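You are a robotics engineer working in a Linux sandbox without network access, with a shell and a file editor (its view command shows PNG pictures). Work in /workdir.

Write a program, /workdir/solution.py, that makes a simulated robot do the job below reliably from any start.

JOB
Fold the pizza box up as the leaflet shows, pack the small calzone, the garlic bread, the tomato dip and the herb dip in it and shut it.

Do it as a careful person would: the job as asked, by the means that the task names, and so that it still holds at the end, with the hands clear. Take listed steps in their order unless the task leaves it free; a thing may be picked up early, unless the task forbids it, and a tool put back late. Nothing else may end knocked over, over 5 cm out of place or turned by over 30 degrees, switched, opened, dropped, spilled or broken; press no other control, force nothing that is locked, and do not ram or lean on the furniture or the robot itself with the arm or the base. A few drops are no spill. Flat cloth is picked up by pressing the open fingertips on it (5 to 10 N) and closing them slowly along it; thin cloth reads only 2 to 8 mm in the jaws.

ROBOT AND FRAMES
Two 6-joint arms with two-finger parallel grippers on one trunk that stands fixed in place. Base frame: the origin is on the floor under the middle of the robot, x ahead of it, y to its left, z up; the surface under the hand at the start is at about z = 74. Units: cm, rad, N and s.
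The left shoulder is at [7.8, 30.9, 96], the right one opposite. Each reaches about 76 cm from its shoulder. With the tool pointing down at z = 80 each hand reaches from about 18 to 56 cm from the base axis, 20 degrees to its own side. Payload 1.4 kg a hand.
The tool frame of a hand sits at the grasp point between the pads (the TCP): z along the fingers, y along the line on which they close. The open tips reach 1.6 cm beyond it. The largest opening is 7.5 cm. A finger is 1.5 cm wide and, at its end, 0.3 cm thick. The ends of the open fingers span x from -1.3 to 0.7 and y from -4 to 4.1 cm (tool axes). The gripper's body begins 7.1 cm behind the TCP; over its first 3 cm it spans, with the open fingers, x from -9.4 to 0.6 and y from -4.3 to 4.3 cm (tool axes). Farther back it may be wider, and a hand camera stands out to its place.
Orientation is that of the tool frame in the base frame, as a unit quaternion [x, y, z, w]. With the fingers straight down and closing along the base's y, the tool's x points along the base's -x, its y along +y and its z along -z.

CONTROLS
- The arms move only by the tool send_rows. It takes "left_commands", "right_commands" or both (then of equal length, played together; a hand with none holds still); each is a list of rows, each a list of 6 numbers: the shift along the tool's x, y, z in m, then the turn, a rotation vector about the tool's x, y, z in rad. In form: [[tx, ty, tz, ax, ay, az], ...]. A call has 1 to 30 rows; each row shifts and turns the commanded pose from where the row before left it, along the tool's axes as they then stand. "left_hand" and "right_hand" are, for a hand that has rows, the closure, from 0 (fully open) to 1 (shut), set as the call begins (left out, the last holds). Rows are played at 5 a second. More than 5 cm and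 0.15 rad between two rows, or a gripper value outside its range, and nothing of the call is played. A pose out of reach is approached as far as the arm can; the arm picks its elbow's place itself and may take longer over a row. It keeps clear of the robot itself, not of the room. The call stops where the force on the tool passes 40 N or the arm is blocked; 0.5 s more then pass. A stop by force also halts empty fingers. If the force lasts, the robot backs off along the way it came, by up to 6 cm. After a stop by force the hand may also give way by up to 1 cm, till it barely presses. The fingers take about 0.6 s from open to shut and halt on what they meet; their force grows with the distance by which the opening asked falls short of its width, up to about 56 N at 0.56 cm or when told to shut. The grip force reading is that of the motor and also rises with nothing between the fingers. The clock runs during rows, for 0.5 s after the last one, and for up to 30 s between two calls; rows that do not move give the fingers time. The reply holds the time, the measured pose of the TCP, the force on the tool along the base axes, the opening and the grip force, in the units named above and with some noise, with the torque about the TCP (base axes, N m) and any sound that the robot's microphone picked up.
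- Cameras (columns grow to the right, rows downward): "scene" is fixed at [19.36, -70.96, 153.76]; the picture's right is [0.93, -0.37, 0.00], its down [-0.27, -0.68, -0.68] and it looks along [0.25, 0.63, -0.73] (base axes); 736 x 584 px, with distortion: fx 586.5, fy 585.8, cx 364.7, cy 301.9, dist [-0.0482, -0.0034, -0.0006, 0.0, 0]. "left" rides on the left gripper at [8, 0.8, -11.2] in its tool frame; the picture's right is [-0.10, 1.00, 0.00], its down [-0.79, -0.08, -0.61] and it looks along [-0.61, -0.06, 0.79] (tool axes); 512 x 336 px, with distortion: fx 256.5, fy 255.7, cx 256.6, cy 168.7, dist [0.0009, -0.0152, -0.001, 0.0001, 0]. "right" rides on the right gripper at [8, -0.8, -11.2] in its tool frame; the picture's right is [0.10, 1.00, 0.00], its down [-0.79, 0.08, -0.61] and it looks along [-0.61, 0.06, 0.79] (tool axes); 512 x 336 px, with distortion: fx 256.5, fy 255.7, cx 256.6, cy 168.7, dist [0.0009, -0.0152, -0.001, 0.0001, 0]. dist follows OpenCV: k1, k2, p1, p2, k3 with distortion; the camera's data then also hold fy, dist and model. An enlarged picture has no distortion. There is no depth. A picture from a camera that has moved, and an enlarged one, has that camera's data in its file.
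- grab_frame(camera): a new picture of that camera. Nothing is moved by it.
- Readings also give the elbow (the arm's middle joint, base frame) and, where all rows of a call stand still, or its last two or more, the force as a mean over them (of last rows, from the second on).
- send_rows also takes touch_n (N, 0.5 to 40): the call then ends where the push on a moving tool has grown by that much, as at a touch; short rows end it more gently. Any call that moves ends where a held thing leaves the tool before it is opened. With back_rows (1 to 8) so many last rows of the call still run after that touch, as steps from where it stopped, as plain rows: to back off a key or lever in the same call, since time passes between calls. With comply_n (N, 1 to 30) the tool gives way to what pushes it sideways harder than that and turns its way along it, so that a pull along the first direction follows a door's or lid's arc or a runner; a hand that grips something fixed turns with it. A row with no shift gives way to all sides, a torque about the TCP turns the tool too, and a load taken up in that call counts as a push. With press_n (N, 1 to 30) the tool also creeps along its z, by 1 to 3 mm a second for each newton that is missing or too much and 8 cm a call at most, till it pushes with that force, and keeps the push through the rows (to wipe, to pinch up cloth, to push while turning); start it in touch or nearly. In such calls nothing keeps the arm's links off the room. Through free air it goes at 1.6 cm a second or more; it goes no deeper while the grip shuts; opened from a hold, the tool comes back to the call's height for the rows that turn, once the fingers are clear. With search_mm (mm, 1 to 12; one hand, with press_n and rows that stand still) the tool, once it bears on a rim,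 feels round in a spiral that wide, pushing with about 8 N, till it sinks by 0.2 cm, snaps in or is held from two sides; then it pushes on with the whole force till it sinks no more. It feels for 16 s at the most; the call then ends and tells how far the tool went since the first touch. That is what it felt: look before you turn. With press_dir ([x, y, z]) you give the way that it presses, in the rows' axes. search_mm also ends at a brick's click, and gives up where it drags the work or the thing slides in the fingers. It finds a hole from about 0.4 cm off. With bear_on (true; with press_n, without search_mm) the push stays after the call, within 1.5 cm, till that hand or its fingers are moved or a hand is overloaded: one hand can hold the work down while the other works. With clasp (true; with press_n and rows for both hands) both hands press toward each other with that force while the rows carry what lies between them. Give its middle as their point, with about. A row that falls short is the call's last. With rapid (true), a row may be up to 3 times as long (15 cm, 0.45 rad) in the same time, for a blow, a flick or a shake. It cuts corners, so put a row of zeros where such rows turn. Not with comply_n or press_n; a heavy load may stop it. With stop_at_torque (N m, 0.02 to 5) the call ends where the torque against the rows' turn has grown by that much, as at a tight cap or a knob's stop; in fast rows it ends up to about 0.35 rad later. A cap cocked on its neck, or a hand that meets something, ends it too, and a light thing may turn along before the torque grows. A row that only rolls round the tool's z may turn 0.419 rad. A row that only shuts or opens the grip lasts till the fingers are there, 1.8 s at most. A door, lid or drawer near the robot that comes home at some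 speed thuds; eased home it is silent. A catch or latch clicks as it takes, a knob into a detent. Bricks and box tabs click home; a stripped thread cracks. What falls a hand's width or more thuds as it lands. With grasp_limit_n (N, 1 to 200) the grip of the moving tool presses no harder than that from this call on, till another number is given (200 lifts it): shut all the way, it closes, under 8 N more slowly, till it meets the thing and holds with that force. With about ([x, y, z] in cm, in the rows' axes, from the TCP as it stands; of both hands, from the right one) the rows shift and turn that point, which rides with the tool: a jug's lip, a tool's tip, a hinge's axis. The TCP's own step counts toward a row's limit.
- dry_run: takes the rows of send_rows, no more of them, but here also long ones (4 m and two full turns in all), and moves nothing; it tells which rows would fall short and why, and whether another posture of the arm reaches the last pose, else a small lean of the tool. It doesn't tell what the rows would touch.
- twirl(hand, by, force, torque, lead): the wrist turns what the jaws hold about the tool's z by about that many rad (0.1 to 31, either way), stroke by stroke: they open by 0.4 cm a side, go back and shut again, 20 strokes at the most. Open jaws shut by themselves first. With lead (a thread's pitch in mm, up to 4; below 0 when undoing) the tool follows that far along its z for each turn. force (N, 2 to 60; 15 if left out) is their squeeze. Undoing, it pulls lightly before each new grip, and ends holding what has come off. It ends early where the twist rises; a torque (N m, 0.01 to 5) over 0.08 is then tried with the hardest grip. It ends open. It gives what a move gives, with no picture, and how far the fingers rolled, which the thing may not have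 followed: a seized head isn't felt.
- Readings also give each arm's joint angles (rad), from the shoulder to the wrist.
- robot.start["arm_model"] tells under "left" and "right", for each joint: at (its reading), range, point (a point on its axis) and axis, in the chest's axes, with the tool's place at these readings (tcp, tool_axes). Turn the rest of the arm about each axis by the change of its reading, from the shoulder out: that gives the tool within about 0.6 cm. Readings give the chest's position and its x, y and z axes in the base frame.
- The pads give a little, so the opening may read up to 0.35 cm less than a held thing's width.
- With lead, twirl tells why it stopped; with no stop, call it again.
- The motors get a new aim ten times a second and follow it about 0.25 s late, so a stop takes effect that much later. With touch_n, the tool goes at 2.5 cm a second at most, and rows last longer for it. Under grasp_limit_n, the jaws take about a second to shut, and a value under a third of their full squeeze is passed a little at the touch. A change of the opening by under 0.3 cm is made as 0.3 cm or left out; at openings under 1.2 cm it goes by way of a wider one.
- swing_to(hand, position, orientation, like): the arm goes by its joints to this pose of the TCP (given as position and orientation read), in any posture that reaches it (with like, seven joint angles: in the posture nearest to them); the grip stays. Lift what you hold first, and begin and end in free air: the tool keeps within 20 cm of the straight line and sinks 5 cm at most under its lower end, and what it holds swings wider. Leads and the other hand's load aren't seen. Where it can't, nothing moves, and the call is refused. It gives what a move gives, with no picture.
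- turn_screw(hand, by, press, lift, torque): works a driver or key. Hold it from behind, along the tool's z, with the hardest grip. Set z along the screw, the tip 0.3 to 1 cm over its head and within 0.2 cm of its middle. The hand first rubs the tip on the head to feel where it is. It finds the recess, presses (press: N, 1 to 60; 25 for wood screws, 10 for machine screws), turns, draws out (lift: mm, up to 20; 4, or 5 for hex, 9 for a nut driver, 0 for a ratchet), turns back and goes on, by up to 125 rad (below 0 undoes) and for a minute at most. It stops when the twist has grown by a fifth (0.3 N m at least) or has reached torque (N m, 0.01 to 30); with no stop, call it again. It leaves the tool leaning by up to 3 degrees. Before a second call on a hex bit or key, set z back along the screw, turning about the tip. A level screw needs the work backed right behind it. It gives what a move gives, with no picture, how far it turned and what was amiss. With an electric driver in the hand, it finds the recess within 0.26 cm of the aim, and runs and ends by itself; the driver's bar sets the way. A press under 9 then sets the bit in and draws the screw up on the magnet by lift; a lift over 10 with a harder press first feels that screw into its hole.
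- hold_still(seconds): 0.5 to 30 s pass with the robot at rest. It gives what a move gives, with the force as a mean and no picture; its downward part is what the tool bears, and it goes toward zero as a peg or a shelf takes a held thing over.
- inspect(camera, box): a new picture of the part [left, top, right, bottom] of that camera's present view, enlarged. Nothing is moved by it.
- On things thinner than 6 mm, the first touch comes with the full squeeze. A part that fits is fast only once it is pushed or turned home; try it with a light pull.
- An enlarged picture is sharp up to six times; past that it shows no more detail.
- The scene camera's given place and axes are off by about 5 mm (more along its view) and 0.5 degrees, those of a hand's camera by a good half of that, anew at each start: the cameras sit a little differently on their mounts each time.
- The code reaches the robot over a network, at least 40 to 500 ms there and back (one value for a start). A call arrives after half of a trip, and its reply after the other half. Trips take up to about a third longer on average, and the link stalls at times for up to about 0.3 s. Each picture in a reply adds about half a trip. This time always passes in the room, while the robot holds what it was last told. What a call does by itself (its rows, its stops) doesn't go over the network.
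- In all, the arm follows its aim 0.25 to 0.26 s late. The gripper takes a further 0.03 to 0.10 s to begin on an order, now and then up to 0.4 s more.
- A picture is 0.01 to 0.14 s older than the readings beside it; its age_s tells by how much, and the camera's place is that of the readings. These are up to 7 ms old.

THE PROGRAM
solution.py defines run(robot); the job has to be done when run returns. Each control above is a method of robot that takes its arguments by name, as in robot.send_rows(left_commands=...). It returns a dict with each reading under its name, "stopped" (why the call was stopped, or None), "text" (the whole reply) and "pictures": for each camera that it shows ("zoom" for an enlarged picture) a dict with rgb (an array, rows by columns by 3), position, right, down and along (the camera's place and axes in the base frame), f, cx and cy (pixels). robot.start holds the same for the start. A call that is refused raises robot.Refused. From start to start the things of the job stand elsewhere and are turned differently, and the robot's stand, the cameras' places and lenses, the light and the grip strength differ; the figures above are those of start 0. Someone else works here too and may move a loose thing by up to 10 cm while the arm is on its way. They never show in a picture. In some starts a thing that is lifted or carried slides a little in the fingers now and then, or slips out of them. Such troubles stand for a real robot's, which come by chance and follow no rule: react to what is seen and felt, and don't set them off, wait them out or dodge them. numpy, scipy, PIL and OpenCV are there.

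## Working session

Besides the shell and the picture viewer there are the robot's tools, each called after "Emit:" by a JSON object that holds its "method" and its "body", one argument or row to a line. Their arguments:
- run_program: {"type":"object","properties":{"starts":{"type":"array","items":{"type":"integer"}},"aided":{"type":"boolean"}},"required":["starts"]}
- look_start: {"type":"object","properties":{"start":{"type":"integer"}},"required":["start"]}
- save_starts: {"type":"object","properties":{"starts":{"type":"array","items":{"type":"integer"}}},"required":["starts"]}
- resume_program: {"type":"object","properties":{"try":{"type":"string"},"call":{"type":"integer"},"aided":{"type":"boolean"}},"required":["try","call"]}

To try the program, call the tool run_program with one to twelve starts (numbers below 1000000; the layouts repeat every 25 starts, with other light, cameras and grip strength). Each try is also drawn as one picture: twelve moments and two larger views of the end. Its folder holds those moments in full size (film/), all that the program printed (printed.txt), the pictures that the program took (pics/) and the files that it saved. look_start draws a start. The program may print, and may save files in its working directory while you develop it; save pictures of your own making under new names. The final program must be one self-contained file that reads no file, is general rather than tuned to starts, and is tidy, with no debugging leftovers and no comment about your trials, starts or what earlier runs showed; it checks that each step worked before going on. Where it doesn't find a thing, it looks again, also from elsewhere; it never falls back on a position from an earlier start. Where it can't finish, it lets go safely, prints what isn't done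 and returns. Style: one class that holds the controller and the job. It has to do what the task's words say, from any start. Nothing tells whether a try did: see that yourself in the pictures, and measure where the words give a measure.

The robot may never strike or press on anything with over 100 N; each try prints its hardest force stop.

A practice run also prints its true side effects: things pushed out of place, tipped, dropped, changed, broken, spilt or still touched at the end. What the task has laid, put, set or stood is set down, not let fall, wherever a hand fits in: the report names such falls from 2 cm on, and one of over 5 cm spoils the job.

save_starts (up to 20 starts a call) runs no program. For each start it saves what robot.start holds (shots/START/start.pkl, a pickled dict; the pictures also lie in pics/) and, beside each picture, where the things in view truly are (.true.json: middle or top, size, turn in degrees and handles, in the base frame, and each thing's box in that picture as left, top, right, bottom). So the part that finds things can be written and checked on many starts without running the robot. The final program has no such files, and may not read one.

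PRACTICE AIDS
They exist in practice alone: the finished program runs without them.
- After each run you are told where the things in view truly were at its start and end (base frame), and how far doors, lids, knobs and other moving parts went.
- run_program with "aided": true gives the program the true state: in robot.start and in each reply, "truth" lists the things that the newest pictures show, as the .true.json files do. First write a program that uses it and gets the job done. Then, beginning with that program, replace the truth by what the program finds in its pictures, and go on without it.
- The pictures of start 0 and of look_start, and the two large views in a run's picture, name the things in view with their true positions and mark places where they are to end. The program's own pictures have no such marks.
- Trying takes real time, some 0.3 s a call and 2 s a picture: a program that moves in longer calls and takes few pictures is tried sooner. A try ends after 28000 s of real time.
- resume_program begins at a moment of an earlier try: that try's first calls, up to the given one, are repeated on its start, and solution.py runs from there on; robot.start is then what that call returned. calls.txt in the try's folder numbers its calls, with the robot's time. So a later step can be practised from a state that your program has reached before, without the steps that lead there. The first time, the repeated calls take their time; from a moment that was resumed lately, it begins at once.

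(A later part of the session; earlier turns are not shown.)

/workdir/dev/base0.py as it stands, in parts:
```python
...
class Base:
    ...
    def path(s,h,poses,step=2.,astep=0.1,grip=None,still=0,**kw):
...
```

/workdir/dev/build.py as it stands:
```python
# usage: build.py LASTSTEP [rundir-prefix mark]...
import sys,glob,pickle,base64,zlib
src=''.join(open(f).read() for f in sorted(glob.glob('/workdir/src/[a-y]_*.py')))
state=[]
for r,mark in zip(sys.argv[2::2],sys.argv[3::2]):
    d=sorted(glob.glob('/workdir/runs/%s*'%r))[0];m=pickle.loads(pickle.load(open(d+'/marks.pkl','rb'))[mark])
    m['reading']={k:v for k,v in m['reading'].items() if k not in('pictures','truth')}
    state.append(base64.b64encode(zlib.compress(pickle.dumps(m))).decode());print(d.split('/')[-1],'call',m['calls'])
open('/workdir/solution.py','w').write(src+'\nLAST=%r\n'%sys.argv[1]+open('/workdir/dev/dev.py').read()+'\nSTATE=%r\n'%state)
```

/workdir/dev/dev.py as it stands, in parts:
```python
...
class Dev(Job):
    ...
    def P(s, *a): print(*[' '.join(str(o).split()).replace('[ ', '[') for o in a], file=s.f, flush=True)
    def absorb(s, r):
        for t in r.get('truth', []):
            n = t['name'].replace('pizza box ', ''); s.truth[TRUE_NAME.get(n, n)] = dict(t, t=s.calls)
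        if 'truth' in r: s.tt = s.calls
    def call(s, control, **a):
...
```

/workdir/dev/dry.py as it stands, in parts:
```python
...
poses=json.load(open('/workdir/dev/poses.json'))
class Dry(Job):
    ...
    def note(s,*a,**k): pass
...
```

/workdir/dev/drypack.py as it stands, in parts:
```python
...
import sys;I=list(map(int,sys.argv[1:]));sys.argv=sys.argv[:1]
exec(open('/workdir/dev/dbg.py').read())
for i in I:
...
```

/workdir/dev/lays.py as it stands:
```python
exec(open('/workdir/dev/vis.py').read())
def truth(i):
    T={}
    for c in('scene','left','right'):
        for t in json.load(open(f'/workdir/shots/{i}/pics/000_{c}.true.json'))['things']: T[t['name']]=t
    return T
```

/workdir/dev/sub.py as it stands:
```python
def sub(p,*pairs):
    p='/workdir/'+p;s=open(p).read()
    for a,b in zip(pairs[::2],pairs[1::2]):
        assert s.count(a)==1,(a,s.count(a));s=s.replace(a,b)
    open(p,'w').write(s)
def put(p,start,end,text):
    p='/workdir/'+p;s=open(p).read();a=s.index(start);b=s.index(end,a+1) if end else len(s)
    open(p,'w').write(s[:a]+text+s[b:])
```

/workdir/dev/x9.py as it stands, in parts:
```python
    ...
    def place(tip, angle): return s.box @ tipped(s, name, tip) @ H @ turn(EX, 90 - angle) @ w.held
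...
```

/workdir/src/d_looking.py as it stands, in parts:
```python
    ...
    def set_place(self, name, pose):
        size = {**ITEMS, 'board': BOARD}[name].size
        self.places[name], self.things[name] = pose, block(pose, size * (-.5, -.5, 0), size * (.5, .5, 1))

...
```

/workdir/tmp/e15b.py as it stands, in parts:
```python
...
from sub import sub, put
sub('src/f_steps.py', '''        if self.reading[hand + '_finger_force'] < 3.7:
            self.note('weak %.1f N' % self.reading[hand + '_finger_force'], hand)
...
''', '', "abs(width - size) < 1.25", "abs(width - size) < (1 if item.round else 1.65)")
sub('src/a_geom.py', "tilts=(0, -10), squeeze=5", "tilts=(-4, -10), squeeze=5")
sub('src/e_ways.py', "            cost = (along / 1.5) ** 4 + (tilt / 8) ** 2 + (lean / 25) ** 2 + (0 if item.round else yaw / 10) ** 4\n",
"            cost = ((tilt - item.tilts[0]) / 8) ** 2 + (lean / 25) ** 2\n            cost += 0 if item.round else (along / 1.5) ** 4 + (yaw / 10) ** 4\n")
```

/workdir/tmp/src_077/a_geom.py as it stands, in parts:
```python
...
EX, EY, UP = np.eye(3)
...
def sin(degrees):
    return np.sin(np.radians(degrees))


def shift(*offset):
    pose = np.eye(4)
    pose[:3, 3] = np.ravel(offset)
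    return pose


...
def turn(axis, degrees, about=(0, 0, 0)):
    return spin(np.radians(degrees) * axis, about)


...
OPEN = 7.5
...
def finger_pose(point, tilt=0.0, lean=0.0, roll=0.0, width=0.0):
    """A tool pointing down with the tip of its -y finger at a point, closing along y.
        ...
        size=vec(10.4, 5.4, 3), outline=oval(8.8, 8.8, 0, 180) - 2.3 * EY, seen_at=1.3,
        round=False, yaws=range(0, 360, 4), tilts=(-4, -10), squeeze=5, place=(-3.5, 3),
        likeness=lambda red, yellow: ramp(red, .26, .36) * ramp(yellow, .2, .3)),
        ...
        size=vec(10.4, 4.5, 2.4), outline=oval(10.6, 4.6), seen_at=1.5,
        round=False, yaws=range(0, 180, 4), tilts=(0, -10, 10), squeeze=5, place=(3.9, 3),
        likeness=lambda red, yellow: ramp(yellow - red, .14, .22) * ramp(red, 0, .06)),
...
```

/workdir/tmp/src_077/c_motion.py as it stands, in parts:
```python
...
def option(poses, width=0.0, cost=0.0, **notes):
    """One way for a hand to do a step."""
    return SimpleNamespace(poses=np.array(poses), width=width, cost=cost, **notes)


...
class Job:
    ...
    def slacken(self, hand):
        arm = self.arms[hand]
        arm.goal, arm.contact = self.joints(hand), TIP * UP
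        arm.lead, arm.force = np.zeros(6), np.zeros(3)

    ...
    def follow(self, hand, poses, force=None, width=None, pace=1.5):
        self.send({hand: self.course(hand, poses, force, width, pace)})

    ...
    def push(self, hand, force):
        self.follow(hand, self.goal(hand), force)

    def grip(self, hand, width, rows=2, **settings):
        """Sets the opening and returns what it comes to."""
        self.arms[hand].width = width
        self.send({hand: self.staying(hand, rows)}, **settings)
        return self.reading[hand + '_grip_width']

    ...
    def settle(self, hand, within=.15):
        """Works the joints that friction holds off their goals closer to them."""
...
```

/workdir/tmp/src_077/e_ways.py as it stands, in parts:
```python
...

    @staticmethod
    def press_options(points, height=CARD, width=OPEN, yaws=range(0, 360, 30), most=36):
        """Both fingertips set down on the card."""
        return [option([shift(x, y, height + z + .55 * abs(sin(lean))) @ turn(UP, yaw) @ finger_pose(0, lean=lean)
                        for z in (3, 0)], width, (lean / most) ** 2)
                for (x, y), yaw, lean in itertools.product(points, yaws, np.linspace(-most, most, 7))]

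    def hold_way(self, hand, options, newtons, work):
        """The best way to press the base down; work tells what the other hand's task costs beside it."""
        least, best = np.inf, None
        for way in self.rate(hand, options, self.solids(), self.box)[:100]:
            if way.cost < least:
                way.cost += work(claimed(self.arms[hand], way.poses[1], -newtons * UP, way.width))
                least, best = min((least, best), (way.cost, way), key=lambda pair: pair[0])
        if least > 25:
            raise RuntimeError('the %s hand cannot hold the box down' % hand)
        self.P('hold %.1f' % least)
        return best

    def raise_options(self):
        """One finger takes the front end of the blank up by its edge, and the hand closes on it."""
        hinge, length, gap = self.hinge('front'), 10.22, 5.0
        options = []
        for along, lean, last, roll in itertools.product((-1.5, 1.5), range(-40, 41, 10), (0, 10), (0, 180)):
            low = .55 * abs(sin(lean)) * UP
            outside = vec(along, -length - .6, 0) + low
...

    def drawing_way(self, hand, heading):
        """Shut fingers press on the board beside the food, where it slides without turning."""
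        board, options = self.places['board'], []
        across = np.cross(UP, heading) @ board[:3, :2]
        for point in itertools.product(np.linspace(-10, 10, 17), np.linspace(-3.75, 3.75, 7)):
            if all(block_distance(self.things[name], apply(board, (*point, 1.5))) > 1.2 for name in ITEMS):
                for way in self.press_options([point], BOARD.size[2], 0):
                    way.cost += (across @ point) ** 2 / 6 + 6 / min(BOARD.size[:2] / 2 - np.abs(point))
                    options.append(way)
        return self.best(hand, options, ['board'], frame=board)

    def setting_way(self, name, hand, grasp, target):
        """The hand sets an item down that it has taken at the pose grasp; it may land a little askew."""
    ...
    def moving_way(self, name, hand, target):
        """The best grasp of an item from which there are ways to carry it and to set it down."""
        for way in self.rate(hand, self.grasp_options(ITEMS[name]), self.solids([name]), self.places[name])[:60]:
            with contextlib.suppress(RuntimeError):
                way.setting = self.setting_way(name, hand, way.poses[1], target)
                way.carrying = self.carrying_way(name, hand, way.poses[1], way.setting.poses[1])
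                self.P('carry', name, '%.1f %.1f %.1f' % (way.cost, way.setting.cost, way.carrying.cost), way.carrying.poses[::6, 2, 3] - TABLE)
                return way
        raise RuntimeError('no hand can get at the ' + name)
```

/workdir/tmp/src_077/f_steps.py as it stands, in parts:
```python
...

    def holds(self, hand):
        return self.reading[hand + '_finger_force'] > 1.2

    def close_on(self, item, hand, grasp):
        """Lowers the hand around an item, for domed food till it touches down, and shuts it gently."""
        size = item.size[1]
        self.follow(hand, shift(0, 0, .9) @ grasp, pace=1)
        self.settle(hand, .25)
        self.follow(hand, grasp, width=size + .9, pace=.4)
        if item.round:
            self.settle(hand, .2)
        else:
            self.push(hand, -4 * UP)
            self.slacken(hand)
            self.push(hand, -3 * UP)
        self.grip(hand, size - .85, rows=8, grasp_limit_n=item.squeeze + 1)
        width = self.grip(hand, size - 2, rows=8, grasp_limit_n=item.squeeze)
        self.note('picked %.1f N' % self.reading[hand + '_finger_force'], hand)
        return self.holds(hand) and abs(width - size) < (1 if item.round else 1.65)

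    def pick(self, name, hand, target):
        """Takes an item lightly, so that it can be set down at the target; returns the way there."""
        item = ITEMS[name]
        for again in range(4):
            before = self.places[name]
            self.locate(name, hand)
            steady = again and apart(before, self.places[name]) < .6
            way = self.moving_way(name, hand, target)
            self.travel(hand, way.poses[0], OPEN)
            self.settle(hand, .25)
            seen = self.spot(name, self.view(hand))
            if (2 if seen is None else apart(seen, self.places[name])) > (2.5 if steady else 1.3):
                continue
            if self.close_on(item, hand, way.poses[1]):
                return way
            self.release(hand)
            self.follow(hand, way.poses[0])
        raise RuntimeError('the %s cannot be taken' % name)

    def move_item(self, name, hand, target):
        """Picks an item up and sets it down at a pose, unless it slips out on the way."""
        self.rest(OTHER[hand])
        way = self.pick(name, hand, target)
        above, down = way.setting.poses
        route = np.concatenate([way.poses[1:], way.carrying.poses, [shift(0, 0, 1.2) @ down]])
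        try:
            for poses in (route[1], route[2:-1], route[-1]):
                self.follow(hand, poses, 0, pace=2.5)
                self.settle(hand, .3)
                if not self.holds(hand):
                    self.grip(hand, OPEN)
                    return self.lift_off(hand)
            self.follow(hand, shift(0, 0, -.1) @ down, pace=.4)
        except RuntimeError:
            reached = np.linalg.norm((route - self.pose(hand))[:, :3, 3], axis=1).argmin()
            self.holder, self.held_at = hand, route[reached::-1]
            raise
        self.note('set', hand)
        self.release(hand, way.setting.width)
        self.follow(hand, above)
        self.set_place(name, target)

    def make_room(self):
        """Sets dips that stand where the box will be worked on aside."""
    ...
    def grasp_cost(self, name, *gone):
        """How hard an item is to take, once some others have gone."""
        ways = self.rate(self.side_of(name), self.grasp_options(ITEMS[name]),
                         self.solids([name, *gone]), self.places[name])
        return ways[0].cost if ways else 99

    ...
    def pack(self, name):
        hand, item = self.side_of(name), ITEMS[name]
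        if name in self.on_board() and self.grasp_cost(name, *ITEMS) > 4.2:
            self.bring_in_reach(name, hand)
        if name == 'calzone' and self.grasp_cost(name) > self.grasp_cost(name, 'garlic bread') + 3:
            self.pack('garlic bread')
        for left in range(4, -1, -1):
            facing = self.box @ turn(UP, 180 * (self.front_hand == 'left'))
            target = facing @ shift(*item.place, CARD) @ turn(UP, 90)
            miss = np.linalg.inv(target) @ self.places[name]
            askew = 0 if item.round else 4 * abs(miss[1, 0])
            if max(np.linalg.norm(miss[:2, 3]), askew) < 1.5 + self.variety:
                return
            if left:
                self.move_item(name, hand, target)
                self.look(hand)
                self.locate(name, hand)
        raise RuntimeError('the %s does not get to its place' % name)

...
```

```bash
cd /workdir
cat > tmp/e1.py <<'E'
import sys;sys.path.insert(0,'/workdir/dev')
from sub import *
sub('src/a_geom.py','tilts=(-4, -10), squeeze=5,','tilts=[-9], squeeze=3.5,','tilts=(0, -10, 10), squeeze=5,','tilts=(0, -10, 10), squeeze=3.5,')
put('src/e_ways.py','    @staticmethod\n    def grasp_options','    def drawing_way','''    @staticmethod
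    def grasp_options(item):
        """The hand comes down around an item: a dip is taken by its middle, the domed food by its foot.

        A makeshift grasp, off the middle or askew, is only good for shifting the food to a handier place.
        """
        grips = itertools.product([0], range(0, 180, 15)) if item.round else itertools.product(
            (-3, -1.5, 0, 1.5, 3), range(-30, 31, 10))
        options = []
        for (along, yaw), tilt, lean, roll in itertools.product(grips, item.tilts, range(-52, 53, 4), (0, 180)):
            pose, handier = turn(UP, yaw) @ finger_pose(0, tilt, lean, roll), None
            cost = ((tilt - item.tilts[0]) / 8) ** 2 + (lean / 25) ** 2
            if item.round:
                depth = np.interp(abs(lean), (40, 48), (1.3, .5))
                pose = shift(0, 0, 2.4) @ pose @ shift(depth * .6 - .3, 0, depth)
            else:
                lower_corner = np.clip(2.5 * pose[2, 0], -.5, .5)
                pose = shift(along, 0, 3 * abs(sin(tilt))) @ pose @ shift(lower_corner, 0, 0)
                cost += (along / 1.5) ** 2 + (yaw / 10) ** 2
                if along or abs(yaw) > 10:
                    cost, handier = cost + 5, shift(2 * along, 0, 0) @ turn(UP, 1.7 * yaw)
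            options.append(option([shift(0, 0, 5) @ pose, pose], OPEN, cost, handier=handier))
        return options

''')
sub('src/e_ways.py','''            with contextlib.suppress(RuntimeError):
                way.setting = self.setting_way(name, hand, way.poses[1], target)
''','''            way.target = target if way.handier is None else self.places[name] @ way.handier
            with contextlib.suppress(RuntimeError):
                way.setting = self.setting_way(name, hand, way.poses[1], way.target)
''',"self.P('carry', name,","self.P('carry' if way.handier is None else 'carry-shift', name,")
put('src/f_steps.py','    def holds(self, hand):','    def pick(','''    def holds(self, hand):
        return self.reading[hand + '_grip_width'] > self.arms[hand].width + .3

    def close_on(self, item, way):
        """Lowers the hand around an item, for domed food till it touches down, and shuts it gently."""
        hand, grasp, size = way.hand, way.poses[1], item.size[1]
        self.follow(hand, shift(0, 0, .9) @ grasp, pace=1)
        self.settle(hand, .25)
        self.follow(hand, grasp, width=size + (.9 if way.handier is None else 1.6), pace=.4)
        if item.round:
            self.settle(hand, .2)
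        else:
            self.push(hand, -4 * UP)
            self.slacken(hand)
            self.push(hand, -3 * UP)
        width = self.grip(hand, size - 1.8, rows=11, grasp_limit_n=item.squeeze)
        self.note('picked %.1f N' % self.reading[hand + '_finger_force'], hand)
        return self.holds(hand) and width < size + .2

''')
sub('src/f_steps.py','if self.close_on(item, hand, way.poses[1]):','if self.close_on(item, way):',
 'self.set_place(name, target)\n\n    def make_room','self.set_place(name, way.target)\n\n    def make_room',
 "self.grasp_cost(name) > self.grasp_cost(name, 'garlic bread') + 3:","self.grasp_cost(name) > min(self.grasp_cost(name, 'garlic bread') + 3, 7):",
 'for left in range(4, -1, -1):','for left in range(5, -1, -1):')
E
python3 tmp/e1.py; grep -n "holds(" src/*.py; cat dev/drypack.py; cat dev/sub.py
```

```text
src/f_steps.py:534:    def holds(self, hand):
src/f_steps.py:551:        return self.holds(hand) and width < size + .2
src/f_steps.py:582:                if not self.holds(hand):
I=list(map(int,sys.argv[1:])) if 'sys' in dir() else None
import sys;I=list(map(int,sys.argv[1:]));sys.argv=sys.argv[:1]
exec(open('/workdir/dev/dbg.py').read())
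for i in I:
    t=time.time();s=ready(i)
    for n in ITEMS:
        try: s.pack(n)
        except RuntimeError as e: s.out.append('FAIL %s %s'%(n,list(frames())[-2:]))
    print(i,*s.out,'%.0fs'%(time.time()-t))
def sub(p,*pairs):
    p='/workdir/'+p;s=open(p).read()
    for a,b in zip(pairs[::2],pairs[1::2]):
        assert s.count(a)==1,(a,s.count(a));s=s.replace(a,b)
    open(p,'w').write(s)
def put(p,start,end,text):
    p='/workdir/'+p;s=open(p).read();a=s.index(start);b=s.index(end,a+1) if end else len(s)
    open(p,'w').write(s[:a]+text+s[b:])
```

```bash
cd /workdir && export OMP_NUM_THREADS=1; python3 - <<'E'
import sys;sys.path.insert(0,'/workdir/dev')
from sub import *
sub('src/f_steps.py',"""        self.follow(hand, grasp, width=size + (.9 if way.handier is None else 1.6), pace=.4)
""","""        self.follow(hand, grasp, width=opening, pace=.4)
""","""size = way.hand, way.poses[1], item.size[1]
""","""size = way.hand, way.poses[1], item.size[1]
        opening = size + (.9 if way.handier is None else 1.7)
""","size - 1.8, rows=11","size - 2.2, rows=12","width < size + .2","width < opening - .7")
E
cat dev/dbg.py; sed -n 1,60p dev/dry.py
```

```text
exec(open('/workdir/dev/dry.py').read())
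import sys
def go(i):
    s=make(i)
    try:
        for w,st,_ in s.steps(): st()
    except Exception:
        tb=sys.exc_info()[2];F={}
        while tb: F[tb.tb_frame.f_code.co_name]=tb.tb_frame.f_locals;tb=tb.tb_next
        print(i,*s.out,list(F))
        return s,F
    print(i,*s.out);return s,{}
def ready(i):
    "a dry job with the box folded and ready to be packed"
    s=make(i);s.calibrate();s.find_things();s.make_room()
    x=43 if EDGE[i]>29 else 40
    s.box=on_table(x,-12,13) if s.front_hand=='right' else on_table(x,12,167)
    s.folds.update({n:90 for n in CREASES});s.folds.update(back=7,lid=21,flap=58);s.out=[]
    return s
def frames():
    tb=sys.exc_info()[2];F={}
    while tb: F[tb.tb_frame.f_code.co_name]=tb.tb_frame.f_locals;tb=tb.tb_next
    return F
# kinematic dry run of all steps on layouts (no physics, truth instead of vision): dry.py 0 1 2
exec(open('/workdir/dev/lays.py').read())
import traceback
EDGE=[25,18,17,17,21,21,19,25,30,22,25,25,30,25,21,29,29,27,19,31,25,25,23,30,24]
EDGE[22]=30.5;EDGE[23]=25;EDGE[24]=24
LEAF=[(63.5,-8,2),(63.5,-17,13),(60.4,2,1),(61.5,-5,-4),(65,-1.5,-5),(61,4.6,3),(61,-15,8),(69,-17,13),(65.6,6.6,-10),(71.4,-6,-8),(66.7,10.5,-11),(70,2,0),(71.5,-5,5),(68.6,6,-4),(60.4,13,9),(75.7,17,9),(76.5,4.6,1),(67,-10,-8),(64.7,-15.6,1),(70.5,-15,2),(62.3,-9.7,4),(68.8,10.5,-12),(72,-9,-7),(64.3,-5,-13),(61.3,6,-1)]
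poses=json.load(open('/workdir/dev/poses.json'))
class Dry(Job):
    def P(s,*a):
        if a[0]=='place': s.out.append('%.0f,%.0f,%.0f:%s'%(*a[1],a[2][5:]))
        if a[0] in('brace',) or a[0][:4]=='hold': s.out.append(' '.join(str(np.round(x,1)) if not isinstance(x,str) else x for x in a))
        if a[0]=='carry': s.out.append('%s[%s]z%.0f'%(a[1][:2],a[2],a[3].max()))
    def note(s,*a,**k): pass
    def call(s,*a,**k): return {'stopped':None,'text':''}
    def send(s,aims,**k):
        for h in aims:
            q=np.zeros(7);q[JOINTS]=s.arms[h].goal;s.reading[h+'_joint angles']=q
            s.reading[h+'_grip_width']=max(4.8 if s.item else .9,s.arms[h].width);s.reading[h+'_finger_force']=5
    def look(s,hand,*names): s.rest(hand)
    def seat_tabs(s): s.clicks=2;Job.seat_tabs(s)
    def view(s,*a): pass
    def find_board(s,*a): pass
    def draw_board(s,h,d,l):
        Job.draw_board(s,h,d,l);s.out.append('DRAW')
        for n in ['board']+s.on_board(): s.set_place(n,shift(d*l*.9)@s.places[n])
    def spot(s,name,v): return s.places[name]
    def locate(s,name,hand): s.vantages(hand,[s.places[name][:3,3]],(24,34),30)
    def move_item(s,*a):
        s.item=True;r=Job.move_item(s,*a);s.item=False;return r
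    def calibrate(s):
        i=s.i;b=poses[str(i)];s.box=on_table(b[0],b[1],np.degrees(b[2]));s.table_edge=EDGE[i];s.item=False
        s.bare_table=GRID[...,1]>-62
        s.things['leaflet']=block(on_table(*LEAF[i])@LEAFLET_LEAN,(-.3,-21.5,-10),(18,21.5,30))
        s.rear_hand,s.front_hand=s.near,s.far=HANDS if s.box[1,1]>0 else HANDS[::-1]
    def find_things(s):
        T=truth(s.i);T['calzone']=T['small calzone'];T.setdefault('tomato dip',dict(centre=[60,-35],yaw=0))
        for n in ITEMS: s.set_place(n,shift(0,0,'dip' not in n)@on_table(*T[n]['centre'][:2],T[n]['yaw']))
        s.set_place('board',on_table(*(s.places['calzone']+s.places['garlic bread'])[:2,3]/2,T['calzone']['yaw']))
def make(i):
    s=Dry(SimpleNamespace(start=pickle.load(open(f"/workdir/shots/{i}/start.pkl","rb"))));s.i=i;s.out=[];return s
for i in map(int,sys.argv[1:]):
    s=Dry(SimpleNamespace(start=pickle.load(open(f'/workdir/shots/{i}/start.pkl','rb'))));s.i=i;s.out=[];t=time.time()
    try:
        for w,st,_ in s.steps(): st()
    except Exception:
        tb=traceback.format_exc().split('\n');s.out.append('FAIL '+' '.join([l.split(' in ')[-1] for l in tb if 'File' in l][1:])+' '+tb[-2][-60:])
    print(i,*s.out,'%.0fs'%(time.time()-t),flush=True)
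```

```bash
cd /workdir && export OMP_NUM_THREADS=1; sed -i "s/if a\[0\]=='carry': s.out.append('%s\[%s\]z%.0f'%(a\[1\]\[:2\]/if a[0][:5]=='carry': s.out.append('%s[%s]z%.0f'%(a[1][:2]+a[0][5:]/" dev/dry.py; (timeout 560 python3 dev/drypack.py 9 10 21 16 24 15 2 3 8 12 22 0 > tmp/a.txt &) ; timeout 560 python3 dev/drypack.py 1 4 5 6 7 11 13 14 17 18 19 20 23 > tmp/b.txt; sleep 15; cat tmp/a.txt tmp/b.txt
```

```text
9 DRAW ga[1.6 1.8 3.1]z12 ga[1.6 1.8 3.1]z12 ga[1.6 1.8 3.1]z12 ga[1.6 1.8 3.1]z12 FAIL calzone ['move_item', 'pick'] ga[1.6 1.8 3.1]z12 ga[1.6 1.8 3.1]z12 ga[1.6 1.8 3.1]z12 ga[1.6 1.8 3.1]z12 FAIL garlic bread ['move_item', 'pick'] to[0.4 1.9 2.2]z10 he[0.0 2.1 2.3]z10 21s
10 ca[1.3 3.2 2.7]z10 ga[0.6 1.5 3.1]z11 ga[0.6 1.5 3.1]z11 ga[0.6 1.5 3.1]z11 ga[0.6 1.5 3.1]z11 FAIL garlic bread ['move_item', 'pick'] to[0.0 1.8 2.2]z10 he[0.4 1.5 2.2]z10 15s
21 DRAW ga[0.7 2.0 2.7]z10 ga[0.7 2.0 2.7]z10 ga[0.7 2.0 2.7]z10 ga[0.7 2.0 2.7]z10 FAIL calzone ['move_item', 'pick'] ga[0.7 2.0 2.7]z10 ga[0.7 2.0 2.7]z10 ga[0.7 2.0 2.7]z10 ga[0.7 2.0 2.7]z10 FAIL garlic bread ['move_item', 'pick'] to[0.0 0.5 2.3]z10 he[0.0 2.1 2.3]z10 19s
16 DRAW ca[3.4 4.2 2.8]z10 ga[1.6 1.3 2.8]z10 ga[1.6 1.3 2.8]z10 ga[1.6 1.3 2.8]z10 ga[1.6 1.3 2.8]z10 FAIL garlic bread ['move_item', 'pick'] to[0.4 2.2 2.3]z10 he[1.8 0.4 2.3]z10 14s
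24 ga[0.6 2.2 3.3]z10 ga[0.6 2.2 3.3]z10 ga[0.6 2.2 3.3]z10 ga[0.6 2.2 3.3]z10 FAIL calzone ['move_item', 'pick'] ga[0.6 2.2 3.3]z10 ga[0.6 2.2 3.3]z10 ga[0.6 2.2 3.3]z10 ga[0.6 2.2 3.3]z10 FAIL garlic bread ['move_item', 'pick'] to[0.4 1.6 2.2]z10 he[0.0 2.0 2.3]z10 17s
15 ca[5.9 5.5 4.4]z10 ga[1.7 1.8 3.0]z11 ga[1.7 1.8 3.0]z11 ga[1.7 1.8 3.0]z11 ga[1.7 1.8 3.0]z11 FAIL garlic bread ['move_item', 'pick'] to[3.3 4.7 2.6]z11 he[0.4 1.5 2.2]z10 12s
2 ca[1.2 4.1 4.4]z13 ga[0.0 4.6 4.1]z10 ga[0.0 4.6 4.1]z10 ga[0.0 4.6 4.1]z10 ga[0.0 4.6 4.1]z10 FAIL garlic bread ['move_item', 'pick'] to[0.0 1.6 2.6]z10 he[0.0 2.3 2.2]z10 13s
3 ca[0.0 3.1 4.4]z12 ga[0.0 7.0 4.7]z20 ga[0.0 7.0 4.7]z20 ga[0.0 7.0 4.7]z20 ga[0.0 7.0 4.7]z20 FAIL garlic bread ['move_item', 'pick'] to[0.0 1.1 2.6]z10 he[0.0 2.3 2.2]z10 18s
8 ca[2.4 3.7 3.0]z10 ga[1.9 4.1 3.5]z17 ga[1.9 4.1 3.5]z17 ga[1.9 4.1 3.5]z17 ga[1.9 4.1 3.5]z17 FAIL garlic bread ['move_item', 'pick'] to[4.5 2.5 2.6]z11 he[0.0 2.3 2.3]z10 12s
12 ca[0.0 4.9 6.1]z21 ga[0.4 3.5 4.5]z10 ga[0.4 3.5 4.5]z10 ga[0.4 3.5 4.5]z10 ga[0.4 3.5 4.5]z10 FAIL garlic bread ['move_item', 'pick'] to[0.0 2.6 2.2]z10 he[6.7 2.5 3.9]z13 11s
22 ca[0.0 3.4 2.7]z11 ga[2.4 2.0 3.0]z10 ga[2.4 2.0 3.0]z10 ga[2.4 2.0 3.0]z10 ga[2.4 2.0 3.0]z10 FAIL garlic bread ['move_item', 'pick'] to[0.0 3.3 5.3]z17 he[1.4 1.1 3.3]z10 10s
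0 ca[0.0 3.2 3.5]z12 ga[0.0 3.8 3.7]z11 ga[0.0 3.8 3.7]z11 ga[0.0 3.8 3.7]z11 ga[0.0 3.8 3.7]z11 FAIL garlic bread ['move_item', 'pick'] to[0.0 1.9 2.3]z10 he[0.4 1.5 2.3]z10 16s
1 ca[0.0 6.8 5.9]z21 ga[0.0 3.6 4.2]z16 ga[0.0 3.6 4.2]z16 ga[0.0 3.6 4.2]z16 ga[0.0 3.6 4.2]z16 FAIL garlic bread ['move_item', 'pick'] to[0.0 2.9 2.3]z10 he[0.0 2.2 2.2]z10 14s
4 ca[0.0 4.1 5.2]z13 ga[1.7 3.4 3.0]z11 ga[1.7 3.4 3.0]z11 ga[1.7 3.4 3.0]z11 ga[1.7 3.4 3.0]z11 FAIL garlic bread ['move_item', 'pick'] to[0.0 1.9 2.2]z10 he[0.0 2.3 2.2]z10 12s
5 ca[0.1 3.7 3.9]z14 ga[0.0 4.2 3.6]z11 ga[0.0 4.2 3.6]z11 ga[0.0 4.2 3.6]z11 ga[0.0 4.2 3.6]z11 FAIL garlic bread ['move_item', 'pick'] to[0.0 1.9 2.3]z10 he[0.0 2.1 2.3]z10 16s
6 ca[0.1 3.0 3.3]z12 ga[0.0 3.8 3.7]z11 ga[0.0 3.8 3.7]z11 ga[0.0 3.8 3.7]z11 ga[0.0 3.8 3.7]z11 FAIL garlic bread ['move_item', 'pick'] to[0.0 1.8 2.3]z10 he[0.0 2.3 2.3]z10 15s
7 ca[0.0 3.2 3.2]z12 ga[0.0 3.7 3.9]z14 ga[0.0 3.7 3.9]z14 ga[0.0 3.7 3.9]z14 ga[0.0 3.7 3.9]z14 FAIL garlic bread ['move_item', 'pick'] to[0.0 2.6 2.3]z10 he[0.4 1.5 2.2]z10 16s
11 ca[0.0 3.9 4.7]z12 ga[0.9 2.5 2.9]z11 ga[0.9 2.5 2.9]z11 ga[0.9 2.5 2.9]z11 ga[0.9 2.5 2.9]z11 FAIL garlic bread ['move_item', 'pick'] to[0.4 2.5 2.3]z10 he[0.0 2.1 2.2]z10 14s
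13 ca[0.0 3.4 4.5]z14 ga[0.0 4.0 3.9]z11 ga[0.0 4.0 3.9]z11 ga[0.0 4.0 3.9]z11 ga[0.0 4.0 3.9]z11 FAIL garlic bread ['move_item', 'pick'] to[0.4 2.4 2.2]z10 he[0.0 2.1 2.3]z10 17s
14 ca[0.0 6.2 5.1]z17 ga[1.8 5.5 3.6]z12 ga[1.8 5.5 3.6]z12 ga[1.8 5.5 3.6]z12 ga[1.8 5.5 3.6]z12 FAIL garlic bread ['move_item', 'pick'] to[0.4 2.5 2.2]z10 he[0.0 2.1 2.2]z10 15s
17 ca[0.0 5.2 5.8]z21 ga[0.2 5.3 3.8]z14 ga[0.2 5.3 3.8]z14 ga[0.2 5.3 3.8]z14 ga[0.2 5.3 3.8]z14 FAIL garlic bread ['move_item', 'pick'] to[1.3 3.7 2.3]z10 he[0.0 2.1 2.3]z10 14s
18 ca[0.0 2.2 6.5]z21 ga[0.2 1.1 5.5]z10 ga[0.2 1.1 5.5]z10 ga[0.2 1.1 5.5]z10 ga[0.2 1.1 5.5]z10 FAIL garlic bread ['move_item', 'pick'] to[0.0 1.3 2.3]z10 he[0.4 1.2 2.4]z11 17s
19 ga[1.3 9.7 7.4]z20 ga[1.3 9.7 7.4]z20 ga[1.3 9.7 7.4]z20 ga[1.3 9.7 7.4]z20 FAIL calzone ['move_item', 'pick'] ga[1.3 9.7 7.4]z20 ga[1.3 9.7 7.4]z20 ga[1.3 9.7 7.4]z20 ga[1.3 9.7 7.4]z20 FAIL garlic bread ['move_item', 'pick'] to[0.0 2.4 2.3]z11 he[0.0 3.0 3.6]z10 18s
20 ca[0.0 3.5 6.5]z21 ga[0.1 3.5 3.3]z10 ga[0.1 3.5 3.3]z10 ga[0.1 3.5 3.3]z10 ga[0.1 3.5 3.3]z10 FAIL garlic bread ['move_item', 'pick'] to[0.0 2.5 2.2]z10 he[0.0 2.1 2.3]z10 13s
23 ca[0.0 3.2 5.3]z17 ga[0.9 2.0 3.0]z10 ga[0.9 2.0 3.0]z10 ga[0.9 2.0 3.0]z10 ga[0.9 2.0 3.0]z10 FAIL garlic bread ['move_item', 'pick'] to[0.0 1.9 2.2]z10 he[0.0 2.1 2.2]z10 14s
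```

```bash
cd /workdir && export OMP_NUM_THREADS=1; sed -i "s/max(4.8 if s.item/max(4.5 if s.item/" dev/dry.py; (timeout 560 python3 dev/drypack.py 9 21 15 > tmp/a.txt &) ; timeout 560 python3 dev/drypack.py 16 24 19 10 > tmp/b.txt; sleep 10; cat tmp/a.txt tmp/b.txt
```

```text
9 DRAW ga[1.6 1.8 3.1]z12 ca[7.6 7.4 4.5]z10 to[0.4 2.5 2.2]z10 he[0.0 2.1 2.3]z10 10s
21 DRAW ga[0.7 2.0 2.7]z10 ca[5.4 6.4 4.1]z12 to[0.0 1.9 2.3]z10 he[0.0 2.1 2.3]z10 10s
15 ca[5.9 5.5 4.4]z10 ga[1.7 1.8 3.0]z11 to[3.3 4.7 2.6]z11 he[0.4 1.5 2.2]z10 8s
16 DRAW ca[3.4 4.2 2.8]z10 ga[1.6 1.3 2.8]z10 to[0.4 2.2 2.3]z10 he[1.8 0.8 2.3]z10 9s
24 ga[0.6 2.2 3.3]z10 ca[4.1 6.6 4.0]z17 to[0.4 2.6 2.2]z10 he[0.0 2.0 2.3]z10 9s
19 ga[1.3 9.7 7.4]z20 ca[5.9 8.1 4.9]z13 to[0.0 2.5 2.3]z10 he[0.0 3.0 3.6]z10 7s
10 ca[1.3 3.2 2.7]z10 ga[0.6 1.5 3.1]z11 to[0.0 1.8 2.2]z10 he[0.4 1.5 2.2]z10 10s
```

```bash
cd /workdir && rm -rf tmp/src_080 && cp -r src tmp/src_080 && python3 dev/build.py shut && python3 -c "import ast;ast.parse(open('solution.py').read())"
```

```text
(no output)
```

Emit:
{"method": "run_program", "body": {
  "starts": [109,110,96,99,94,112,113,114,115,116,117],
  "aided": true
}}

```text
start 109: the program ran to its end; ended at 1820 s after 1544 calls; force stops 0; side effects: none; picture: runs/080_start109/film.png
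truly, at the start (base frame, cm): pizza box middle [44.6, -3.1, 74.1], turned 24.0 degrees; small calzone middle [64.8, 44.2, 76.5], turned -100.0 degrees; pizza box inside top [44.5, -3.0, 74.3], turned 24.0 degrees; garlic bread middle [62.5, 31.2, 76.2], turned -100.0 degrees; tomato dip middle [58.7, -36.8, 75.5], turned 29.0 degrees; herb dip middle [43.4, -39.8, 75.5], turned -109.0 degrees; pizza box left front ear middle [38.8, -19.7, 74.1], turned to -0.0 degrees (shut 90.0, open 0.0); pizza box left side middle [33.5, -8.1, 74.1], turned to 0.0 degrees (shut 90.0, open 0.0); pizza box front wall middle [49.8, -14.6, 74.1], turned to -0.0 degrees (shut 90.0, open 0.0); pizza box wall top middle [50.9, -17.2, 74.1], turned to -0.0 degrees (shut 90.0, open 0.0); pizza box inner wall middle [52.1, -19.7, 74.1], turned to 0.0 degrees (shut 90.0, open 0.0); pizza box left back ear middle [28.4, 3.3, 74.1], turned to 0.0 degrees (shut 90.0, open 0.0); pizza box lid flap middle [29.6, 30.0, 74.1], turned to 0.0 degrees (shut 90.0, open 0.0); pizza box back wall middle [39.4, 8.4, 74.1], turned to -0.0 degrees (shut 90.0, open 0.0); pizza box right front ear middle [60.9, -9.7, 74.1], turned to -0.0 degrees (shut 90.0, open 0.0); pizza box right side middle [55.6, 1.9, 74.1], turned to 0.0 degrees (shut 90.0, open 0.0)
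truly, at the end (base frame, cm): pizza box middle [40.3, -10.7, 74.1], turned 7.0 degrees; pizza box left front ear middle [34.8, -21.4, 76.6], turned to 89.6 degrees (shut 90.0, open 0.0); pizza box wall top middle [41.5, -20.5, 79.1], turned to 89.6 degrees (shut 90.0, open 0.0); pizza box front wall middle [41.5, -20.9, 76.6], turned to 89.4 degrees (shut 90.0, open 0.0); pizza box inner wall middle [41.5, -20.1, 76.6], turned to 89.6 degrees (shut 90.0, open 0.0); pizza box lid flap middle [41.4, -19.7, 76.4], turned to 85.4 degrees (shut 90.0, open 0.0); pizza box left side middle [30.7, -11.9, 76.6], turned to 89.6 degrees (shut 90.0, open 0.0); pizza box left lid wing middle [31.0, -11.5, 76.8], turned to 88.1 degrees (shut 90.0, open 0.0); pizza box lid middle [40.2, -10.1, 78.7], turned to 94.3 degrees (shut 90.0, open 0.0); serving board middle [60.4, 37.6, 74.5], turned 170.0 degrees; pizza box right lid wing middle [49.4, -9.2, 76.8], turned to 88.3 degrees (shut 90.0, open 0.0); pizza box right side middle [49.9, -9.5, 76.6], turned to 89.6 degrees (shut 90.0, open 0.0); pizza box back wall middle [39.0, -0.6, 76.6], turned to 87.6 degrees (shut 90.0, open 0.0)
truly, parts that move: pizza box left front ear turns from 90 (shut) to 0 (open) degrees: -0 at the start, -28.3 to 141.3 on the way, 89.6 at the end; pizza box left side turns from 90 (shut) to 0 (open) degrees: 0 at the start, 0 to 143.3 on the way, 89.6 at the end; pizza box front wall turns from 90 (shut) to 0 (open) degrees: -0 at the start, -0 to 93.2 on the way, 89.4 at the end; pizza box wall top turns from 90 (shut) to 0 (open) degrees: -0 at the start, -1.8 to 98.4 on the way, 89.6 at the end; pizza box inner wall turns from 90 (shut) to 0 (open) degrees: 0 at the start, -1.5 to 107.9 on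 the way, 89.6 at the end; pizza box left back ear turns from 90 (shut) to 0 (open) degrees: 0 at the start, -16.7 to 148.5 on the way, 89.5 at the end; pizza box lid flap turns from 90 (shut) to 0 (open) degrees: 0 at the start, -20.6 to 118.4 on the way, 85.4 at the end; pizza box back wall turns from 90 (shut) to 0 (open) degrees: -0 at the start, -3.9 to 90.6 on the way, 87.6 at the end

start 110: the program ran to its end; ended at 1609 s after 1403 calls; force stops 0; side effects: none; picture: runs/080_start110/film.png
truly, at the start (base frame, cm): pizza box middle [45.8, -5.3, 74.1], turned -13.0 degrees; small calzone middle [61.8, 41.9, 76.5], turned 139.0 degrees; pizza box inside top [45.9, -5.1, 74.3], turned -13.0 degrees; garlic bread middle [51.9, 50.7, 76.2], turned 139.0 degrees; tomato dip middle [36.9, -32.8, 75.5], turned 127.0 degrees; herb dip middle [54.3, -40.0, 75.5], turned -11.0 degrees; pizza box left front ear middle [31.1, -14.9, 74.1], turned to -0.0 degrees (shut 90.0, open 0.0); pizza box front wall middle [42.9, -17.6, 74.1], turned to -0.0 degrees (shut 90.0, open 0.0); pizza box wall top middle [42.2, -20.3, 74.1], turned to -0.0 degrees (shut 90.0, open 0.0); pizza box inner wall middle [41.6, -23.0, 74.1], turned to 0.0 degrees (shut 90.0, open 0.0); pizza box left side middle [34.0, -2.5, 74.1], turned to 0.0 degrees (shut 90.0, open 0.0); pizza box right front ear middle [54.6, -20.5, 74.1], turned to -0.0 degrees (shut 90.0, open 0.0); pizza box right side middle [57.6, -8.1, 74.1], turned to 0.0 degrees (shut 90.0, open 0.0); pizza box left back ear middle [37.0, 9.7, 74.1], turned to 0.0 degrees (shut 90.0, open 0.0); pizza box back wall middle [48.8, 7.0, 74.1], turned to -0.0 degrees (shut 90.0, open 0.0); pizza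 box right back ear middle [60.5, 4.1, 74.1], turned to 0.0 degrees (shut 90.0, open 0.0)
truly, at the end (base frame, cm): pizza box middle [39.4, -11.9, 74.1], turned 4.0 degrees; pizza box left front ear middle [33.3, -22.2, 76.6], turned to 89.6 degrees (shut 90.0, open 0.0); pizza box wall top middle [40.1, -21.8, 79.1], turned to 87.5 degrees (shut 90.0, open 0.0); pizza box front wall middle [40.1, -22.1, 76.6], turned to 89.4 degrees (shut 90.0, open 0.0); pizza box inner wall middle [40.0, -21.4, 76.7], turned to 91.6 degrees (shut 90.0, open 0.0); pizza box lid flap middle [40.0, -20.9, 76.4], turned to 85.3 degrees (shut 90.0, open 0.0); pizza box right front ear middle [46.8, -21.3, 76.6], turned to 89.6 degrees (shut 90.0, open 0.0); pizza box left side middle [29.8, -12.6, 76.6], turned to 89.6 degrees (shut 90.0, open 0.0); pizza box left lid wing middle [30.1, -12.1, 76.8], turned to 88.3 degrees (shut 90.0, open 0.0); pizza box lid middle [39.4, -11.2, 78.7], turned to 94.4 degrees (shut 90.0, open 0.0); serving board middle [57.4, 46.0, 74.5], turned 49.0 degrees; pizza box right lid wing middle [48.6, -10.9, 76.8], turned to 88.3 degrees (shut 90.0, open 0.0); pizza box right side middle [49.0, -11.3, 76.6], turned to 89.6 degrees (shut 90.0, open 0.0); pizza box left back ear middle [31.8, -2.6, 76.6], turned to 89.5 degrees (shut 90.0, open 0.0); pizza box back wall middle [38.7, -1.7, 76.6], turned to 87.5 degrees (shut 90.0, open 0.0); pizza box right back ear middle [45.6, -1.6, 76.6], turned to 89.5 degrees (shut 90.0, open 0.0)
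truly, parts that move: pizza box left front ear turns from 90 (shut) to 0 (open) degrees: -0 at the start, -30.9 to 135.6 on the way, 89.6 at the end; pizza box front wall turns from 90 (shut) to 0 (open) degrees: -0 at the start, -0 to 93.8 on the way, 89.4 at the end; pizza box wall top turns from 90 (shut) to 0 (open) degrees: -0 at the start, -1.4 to 98.3 on the way, 87.5 at the end; pizza box inner wall turns from 90 (shut) to 0 (open) degrees: 0 at the start, -1.5 to 107.6 on the way, 91.6 at the end; pizza box left side turns from 90 (shut) to 0 (open) degrees: 0 at the start, 0 to 143.2 on the way, 89.6 at the end; pizza box right front ear turns from 90 (shut) to 0 (open) degrees: -0 at the start, -30.5 to 138.6 on the way, 89.6 at the end; pizza box right side turns from 90 (shut) to 0 (open) degrees: 0 at the start, 0 to 146.2 on the way, 89.6 at the end; pizza box left back ear turns from 90 (shut) to 0 (open) degrees: 0 at the start, -16.4 to 156.8 on the way, 89.5 at the end

start 96: the program ran to its end; ended at 1728 s after 1494 calls; force stops 0; side effects: none; picture: runs/080_start96/film.png
truly, at the start (base frame, cm): pizza box middle [39.2, 6.5, 74.1], turned 5.0 degrees; small calzone middle [74.6, 44.2, 76.5], turned -169.0 degrees; pizza box inside top [39.2, 6.6, 74.3], turned 5.0 degrees; garlic bread middle [61.6, 41.9, 76.2], turned -169.0 degrees; tomato dip middle [32.3, -22.7, 75.5], turned -67.0 degrees; herb dip middle [45.4, -30.6, 75.5], turned 39.0 degrees; pizza box left front ear middle [28.3, -7.3, 74.1], turned to -0.0 degrees (shut 90.0, open 0.0); pizza box lid flap middle [36.0, 42.7, 74.1], turned to 0.0 degrees (shut 90.0, open 0.0); pizza box left side middle [27.2, 5.4, 74.1], turned to 0.0 degrees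 (shut 90.0, open 0.0); pizza box front wall middle [40.4, -6.1, 74.1], turned to -0.0 degrees (shut 90.0, open 0.0); pizza box wall top middle [40.6, -8.9, 74.1], turned to -0.0 degrees (shut 90.0, open 0.0); pizza box inner wall middle [40.9, -11.6, 74.1], turned to 0.0 degrees (shut 90.0, open 0.0); pizza box left lid wing middle [25.9, 30.4, 74.1], turned to 0.0 degrees (shut 90.0, open 0.0); pizza box left back ear middle [26.1, 17.9, 74.1], turned to 0.0 degrees (shut 90.0, open 0.0); pizza box lid middle [37.1, 31.1, 74.1], turned to 0.0 degrees (shut 90.0, open 0.0); pizza box right front ear middle [52.4, -5.2, 74.1], turned to -0.0 degrees (shut 90.0, open 0.0)
truly, at the end (base frame, cm): pizza box middle [40.6, -11.0, 74.1], turned 5.0 degrees; pizza box left front ear middle [34.8, -21.4, 76.6], turned to 89.6 degrees (shut 90.0, open 0.0); pizza box wall top middle [41.5, -20.8, 79.1], turned to 88.2 degrees (shut 90.0, open 0.0); pizza box front wall middle [41.6, -21.1, 76.6], turned to 89.4 degrees (shut 90.0, open 0.0); pizza box inner wall middle [41.5, -20.4, 76.7], turned to 91.0 degrees (shut 90.0, open 0.0); pizza box left side middle [31.0, -11.8, 76.6], turned to 89.6 degrees (shut 90.0, open 0.0); pizza box left lid wing middle [31.4, -11.4, 76.8], turned to 88.3 degrees (shut 90.0, open 0.0); pizza box lid middle [40.6, -10.3, 78.7], turned to 94.4 degrees (shut 90.0, open 0.0); pizza box right side middle [50.3, -10.1, 76.6], turned to 89.6 degrees (shut 90.0, open 0.0); pizza box back wall middle [39.7, -0.7, 76.6], turned to 87.6 degrees (shut 90.0, open 0.0); serving board middle [65.4, 42.5, 74.5], turned 100.0 degrees
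truly, parts that move: pizza box left front ear turns from 90 (shut) to 0 (open) degrees: -0 at the start, -33.9 to 138.9 on the way, 89.6 at the end; pizza box lid flap turns from 90 (shut) to 0 (open) degrees: 0 at the start, -19.7 to 114.5 on the way, 85.3 at the end; pizza box left side turns from 90 (shut) to 0 (open) degrees: 0 at the start, 0 to 144.5 on the way, 89.6 at the end; pizza box front wall turns from 90 (shut) to 0 (open) degrees: -0 at the start, -0 to 93.1 on the way, 89.4 at the end; pizza box wall top turns from 90 (shut) to 0 (open) degrees: -0 at the start, -1.5 to 98.3 on the way, 88.2 at the end; pizza box inner wall turns from 90 (shut) to 0 (open) degrees: 0 at the start, -1.5 to 109 on the way, 91 at the end; pizza box left lid wing turns from 90 (shut) to 0 (open) degrees: 0 at the start, -0.3 to 148.4 on the way, 88.3 at the end; pizza box left back ear turns from 90 (shut) to 0 (open) degrees: 0 at the start, -19.8 to 150.6 on the way, 89.5 at the end

start 99: the program ran to its end; ended at 1878 s after 1421 calls; force stops 0; side effects: none; picture: runs/080_start99/film.png
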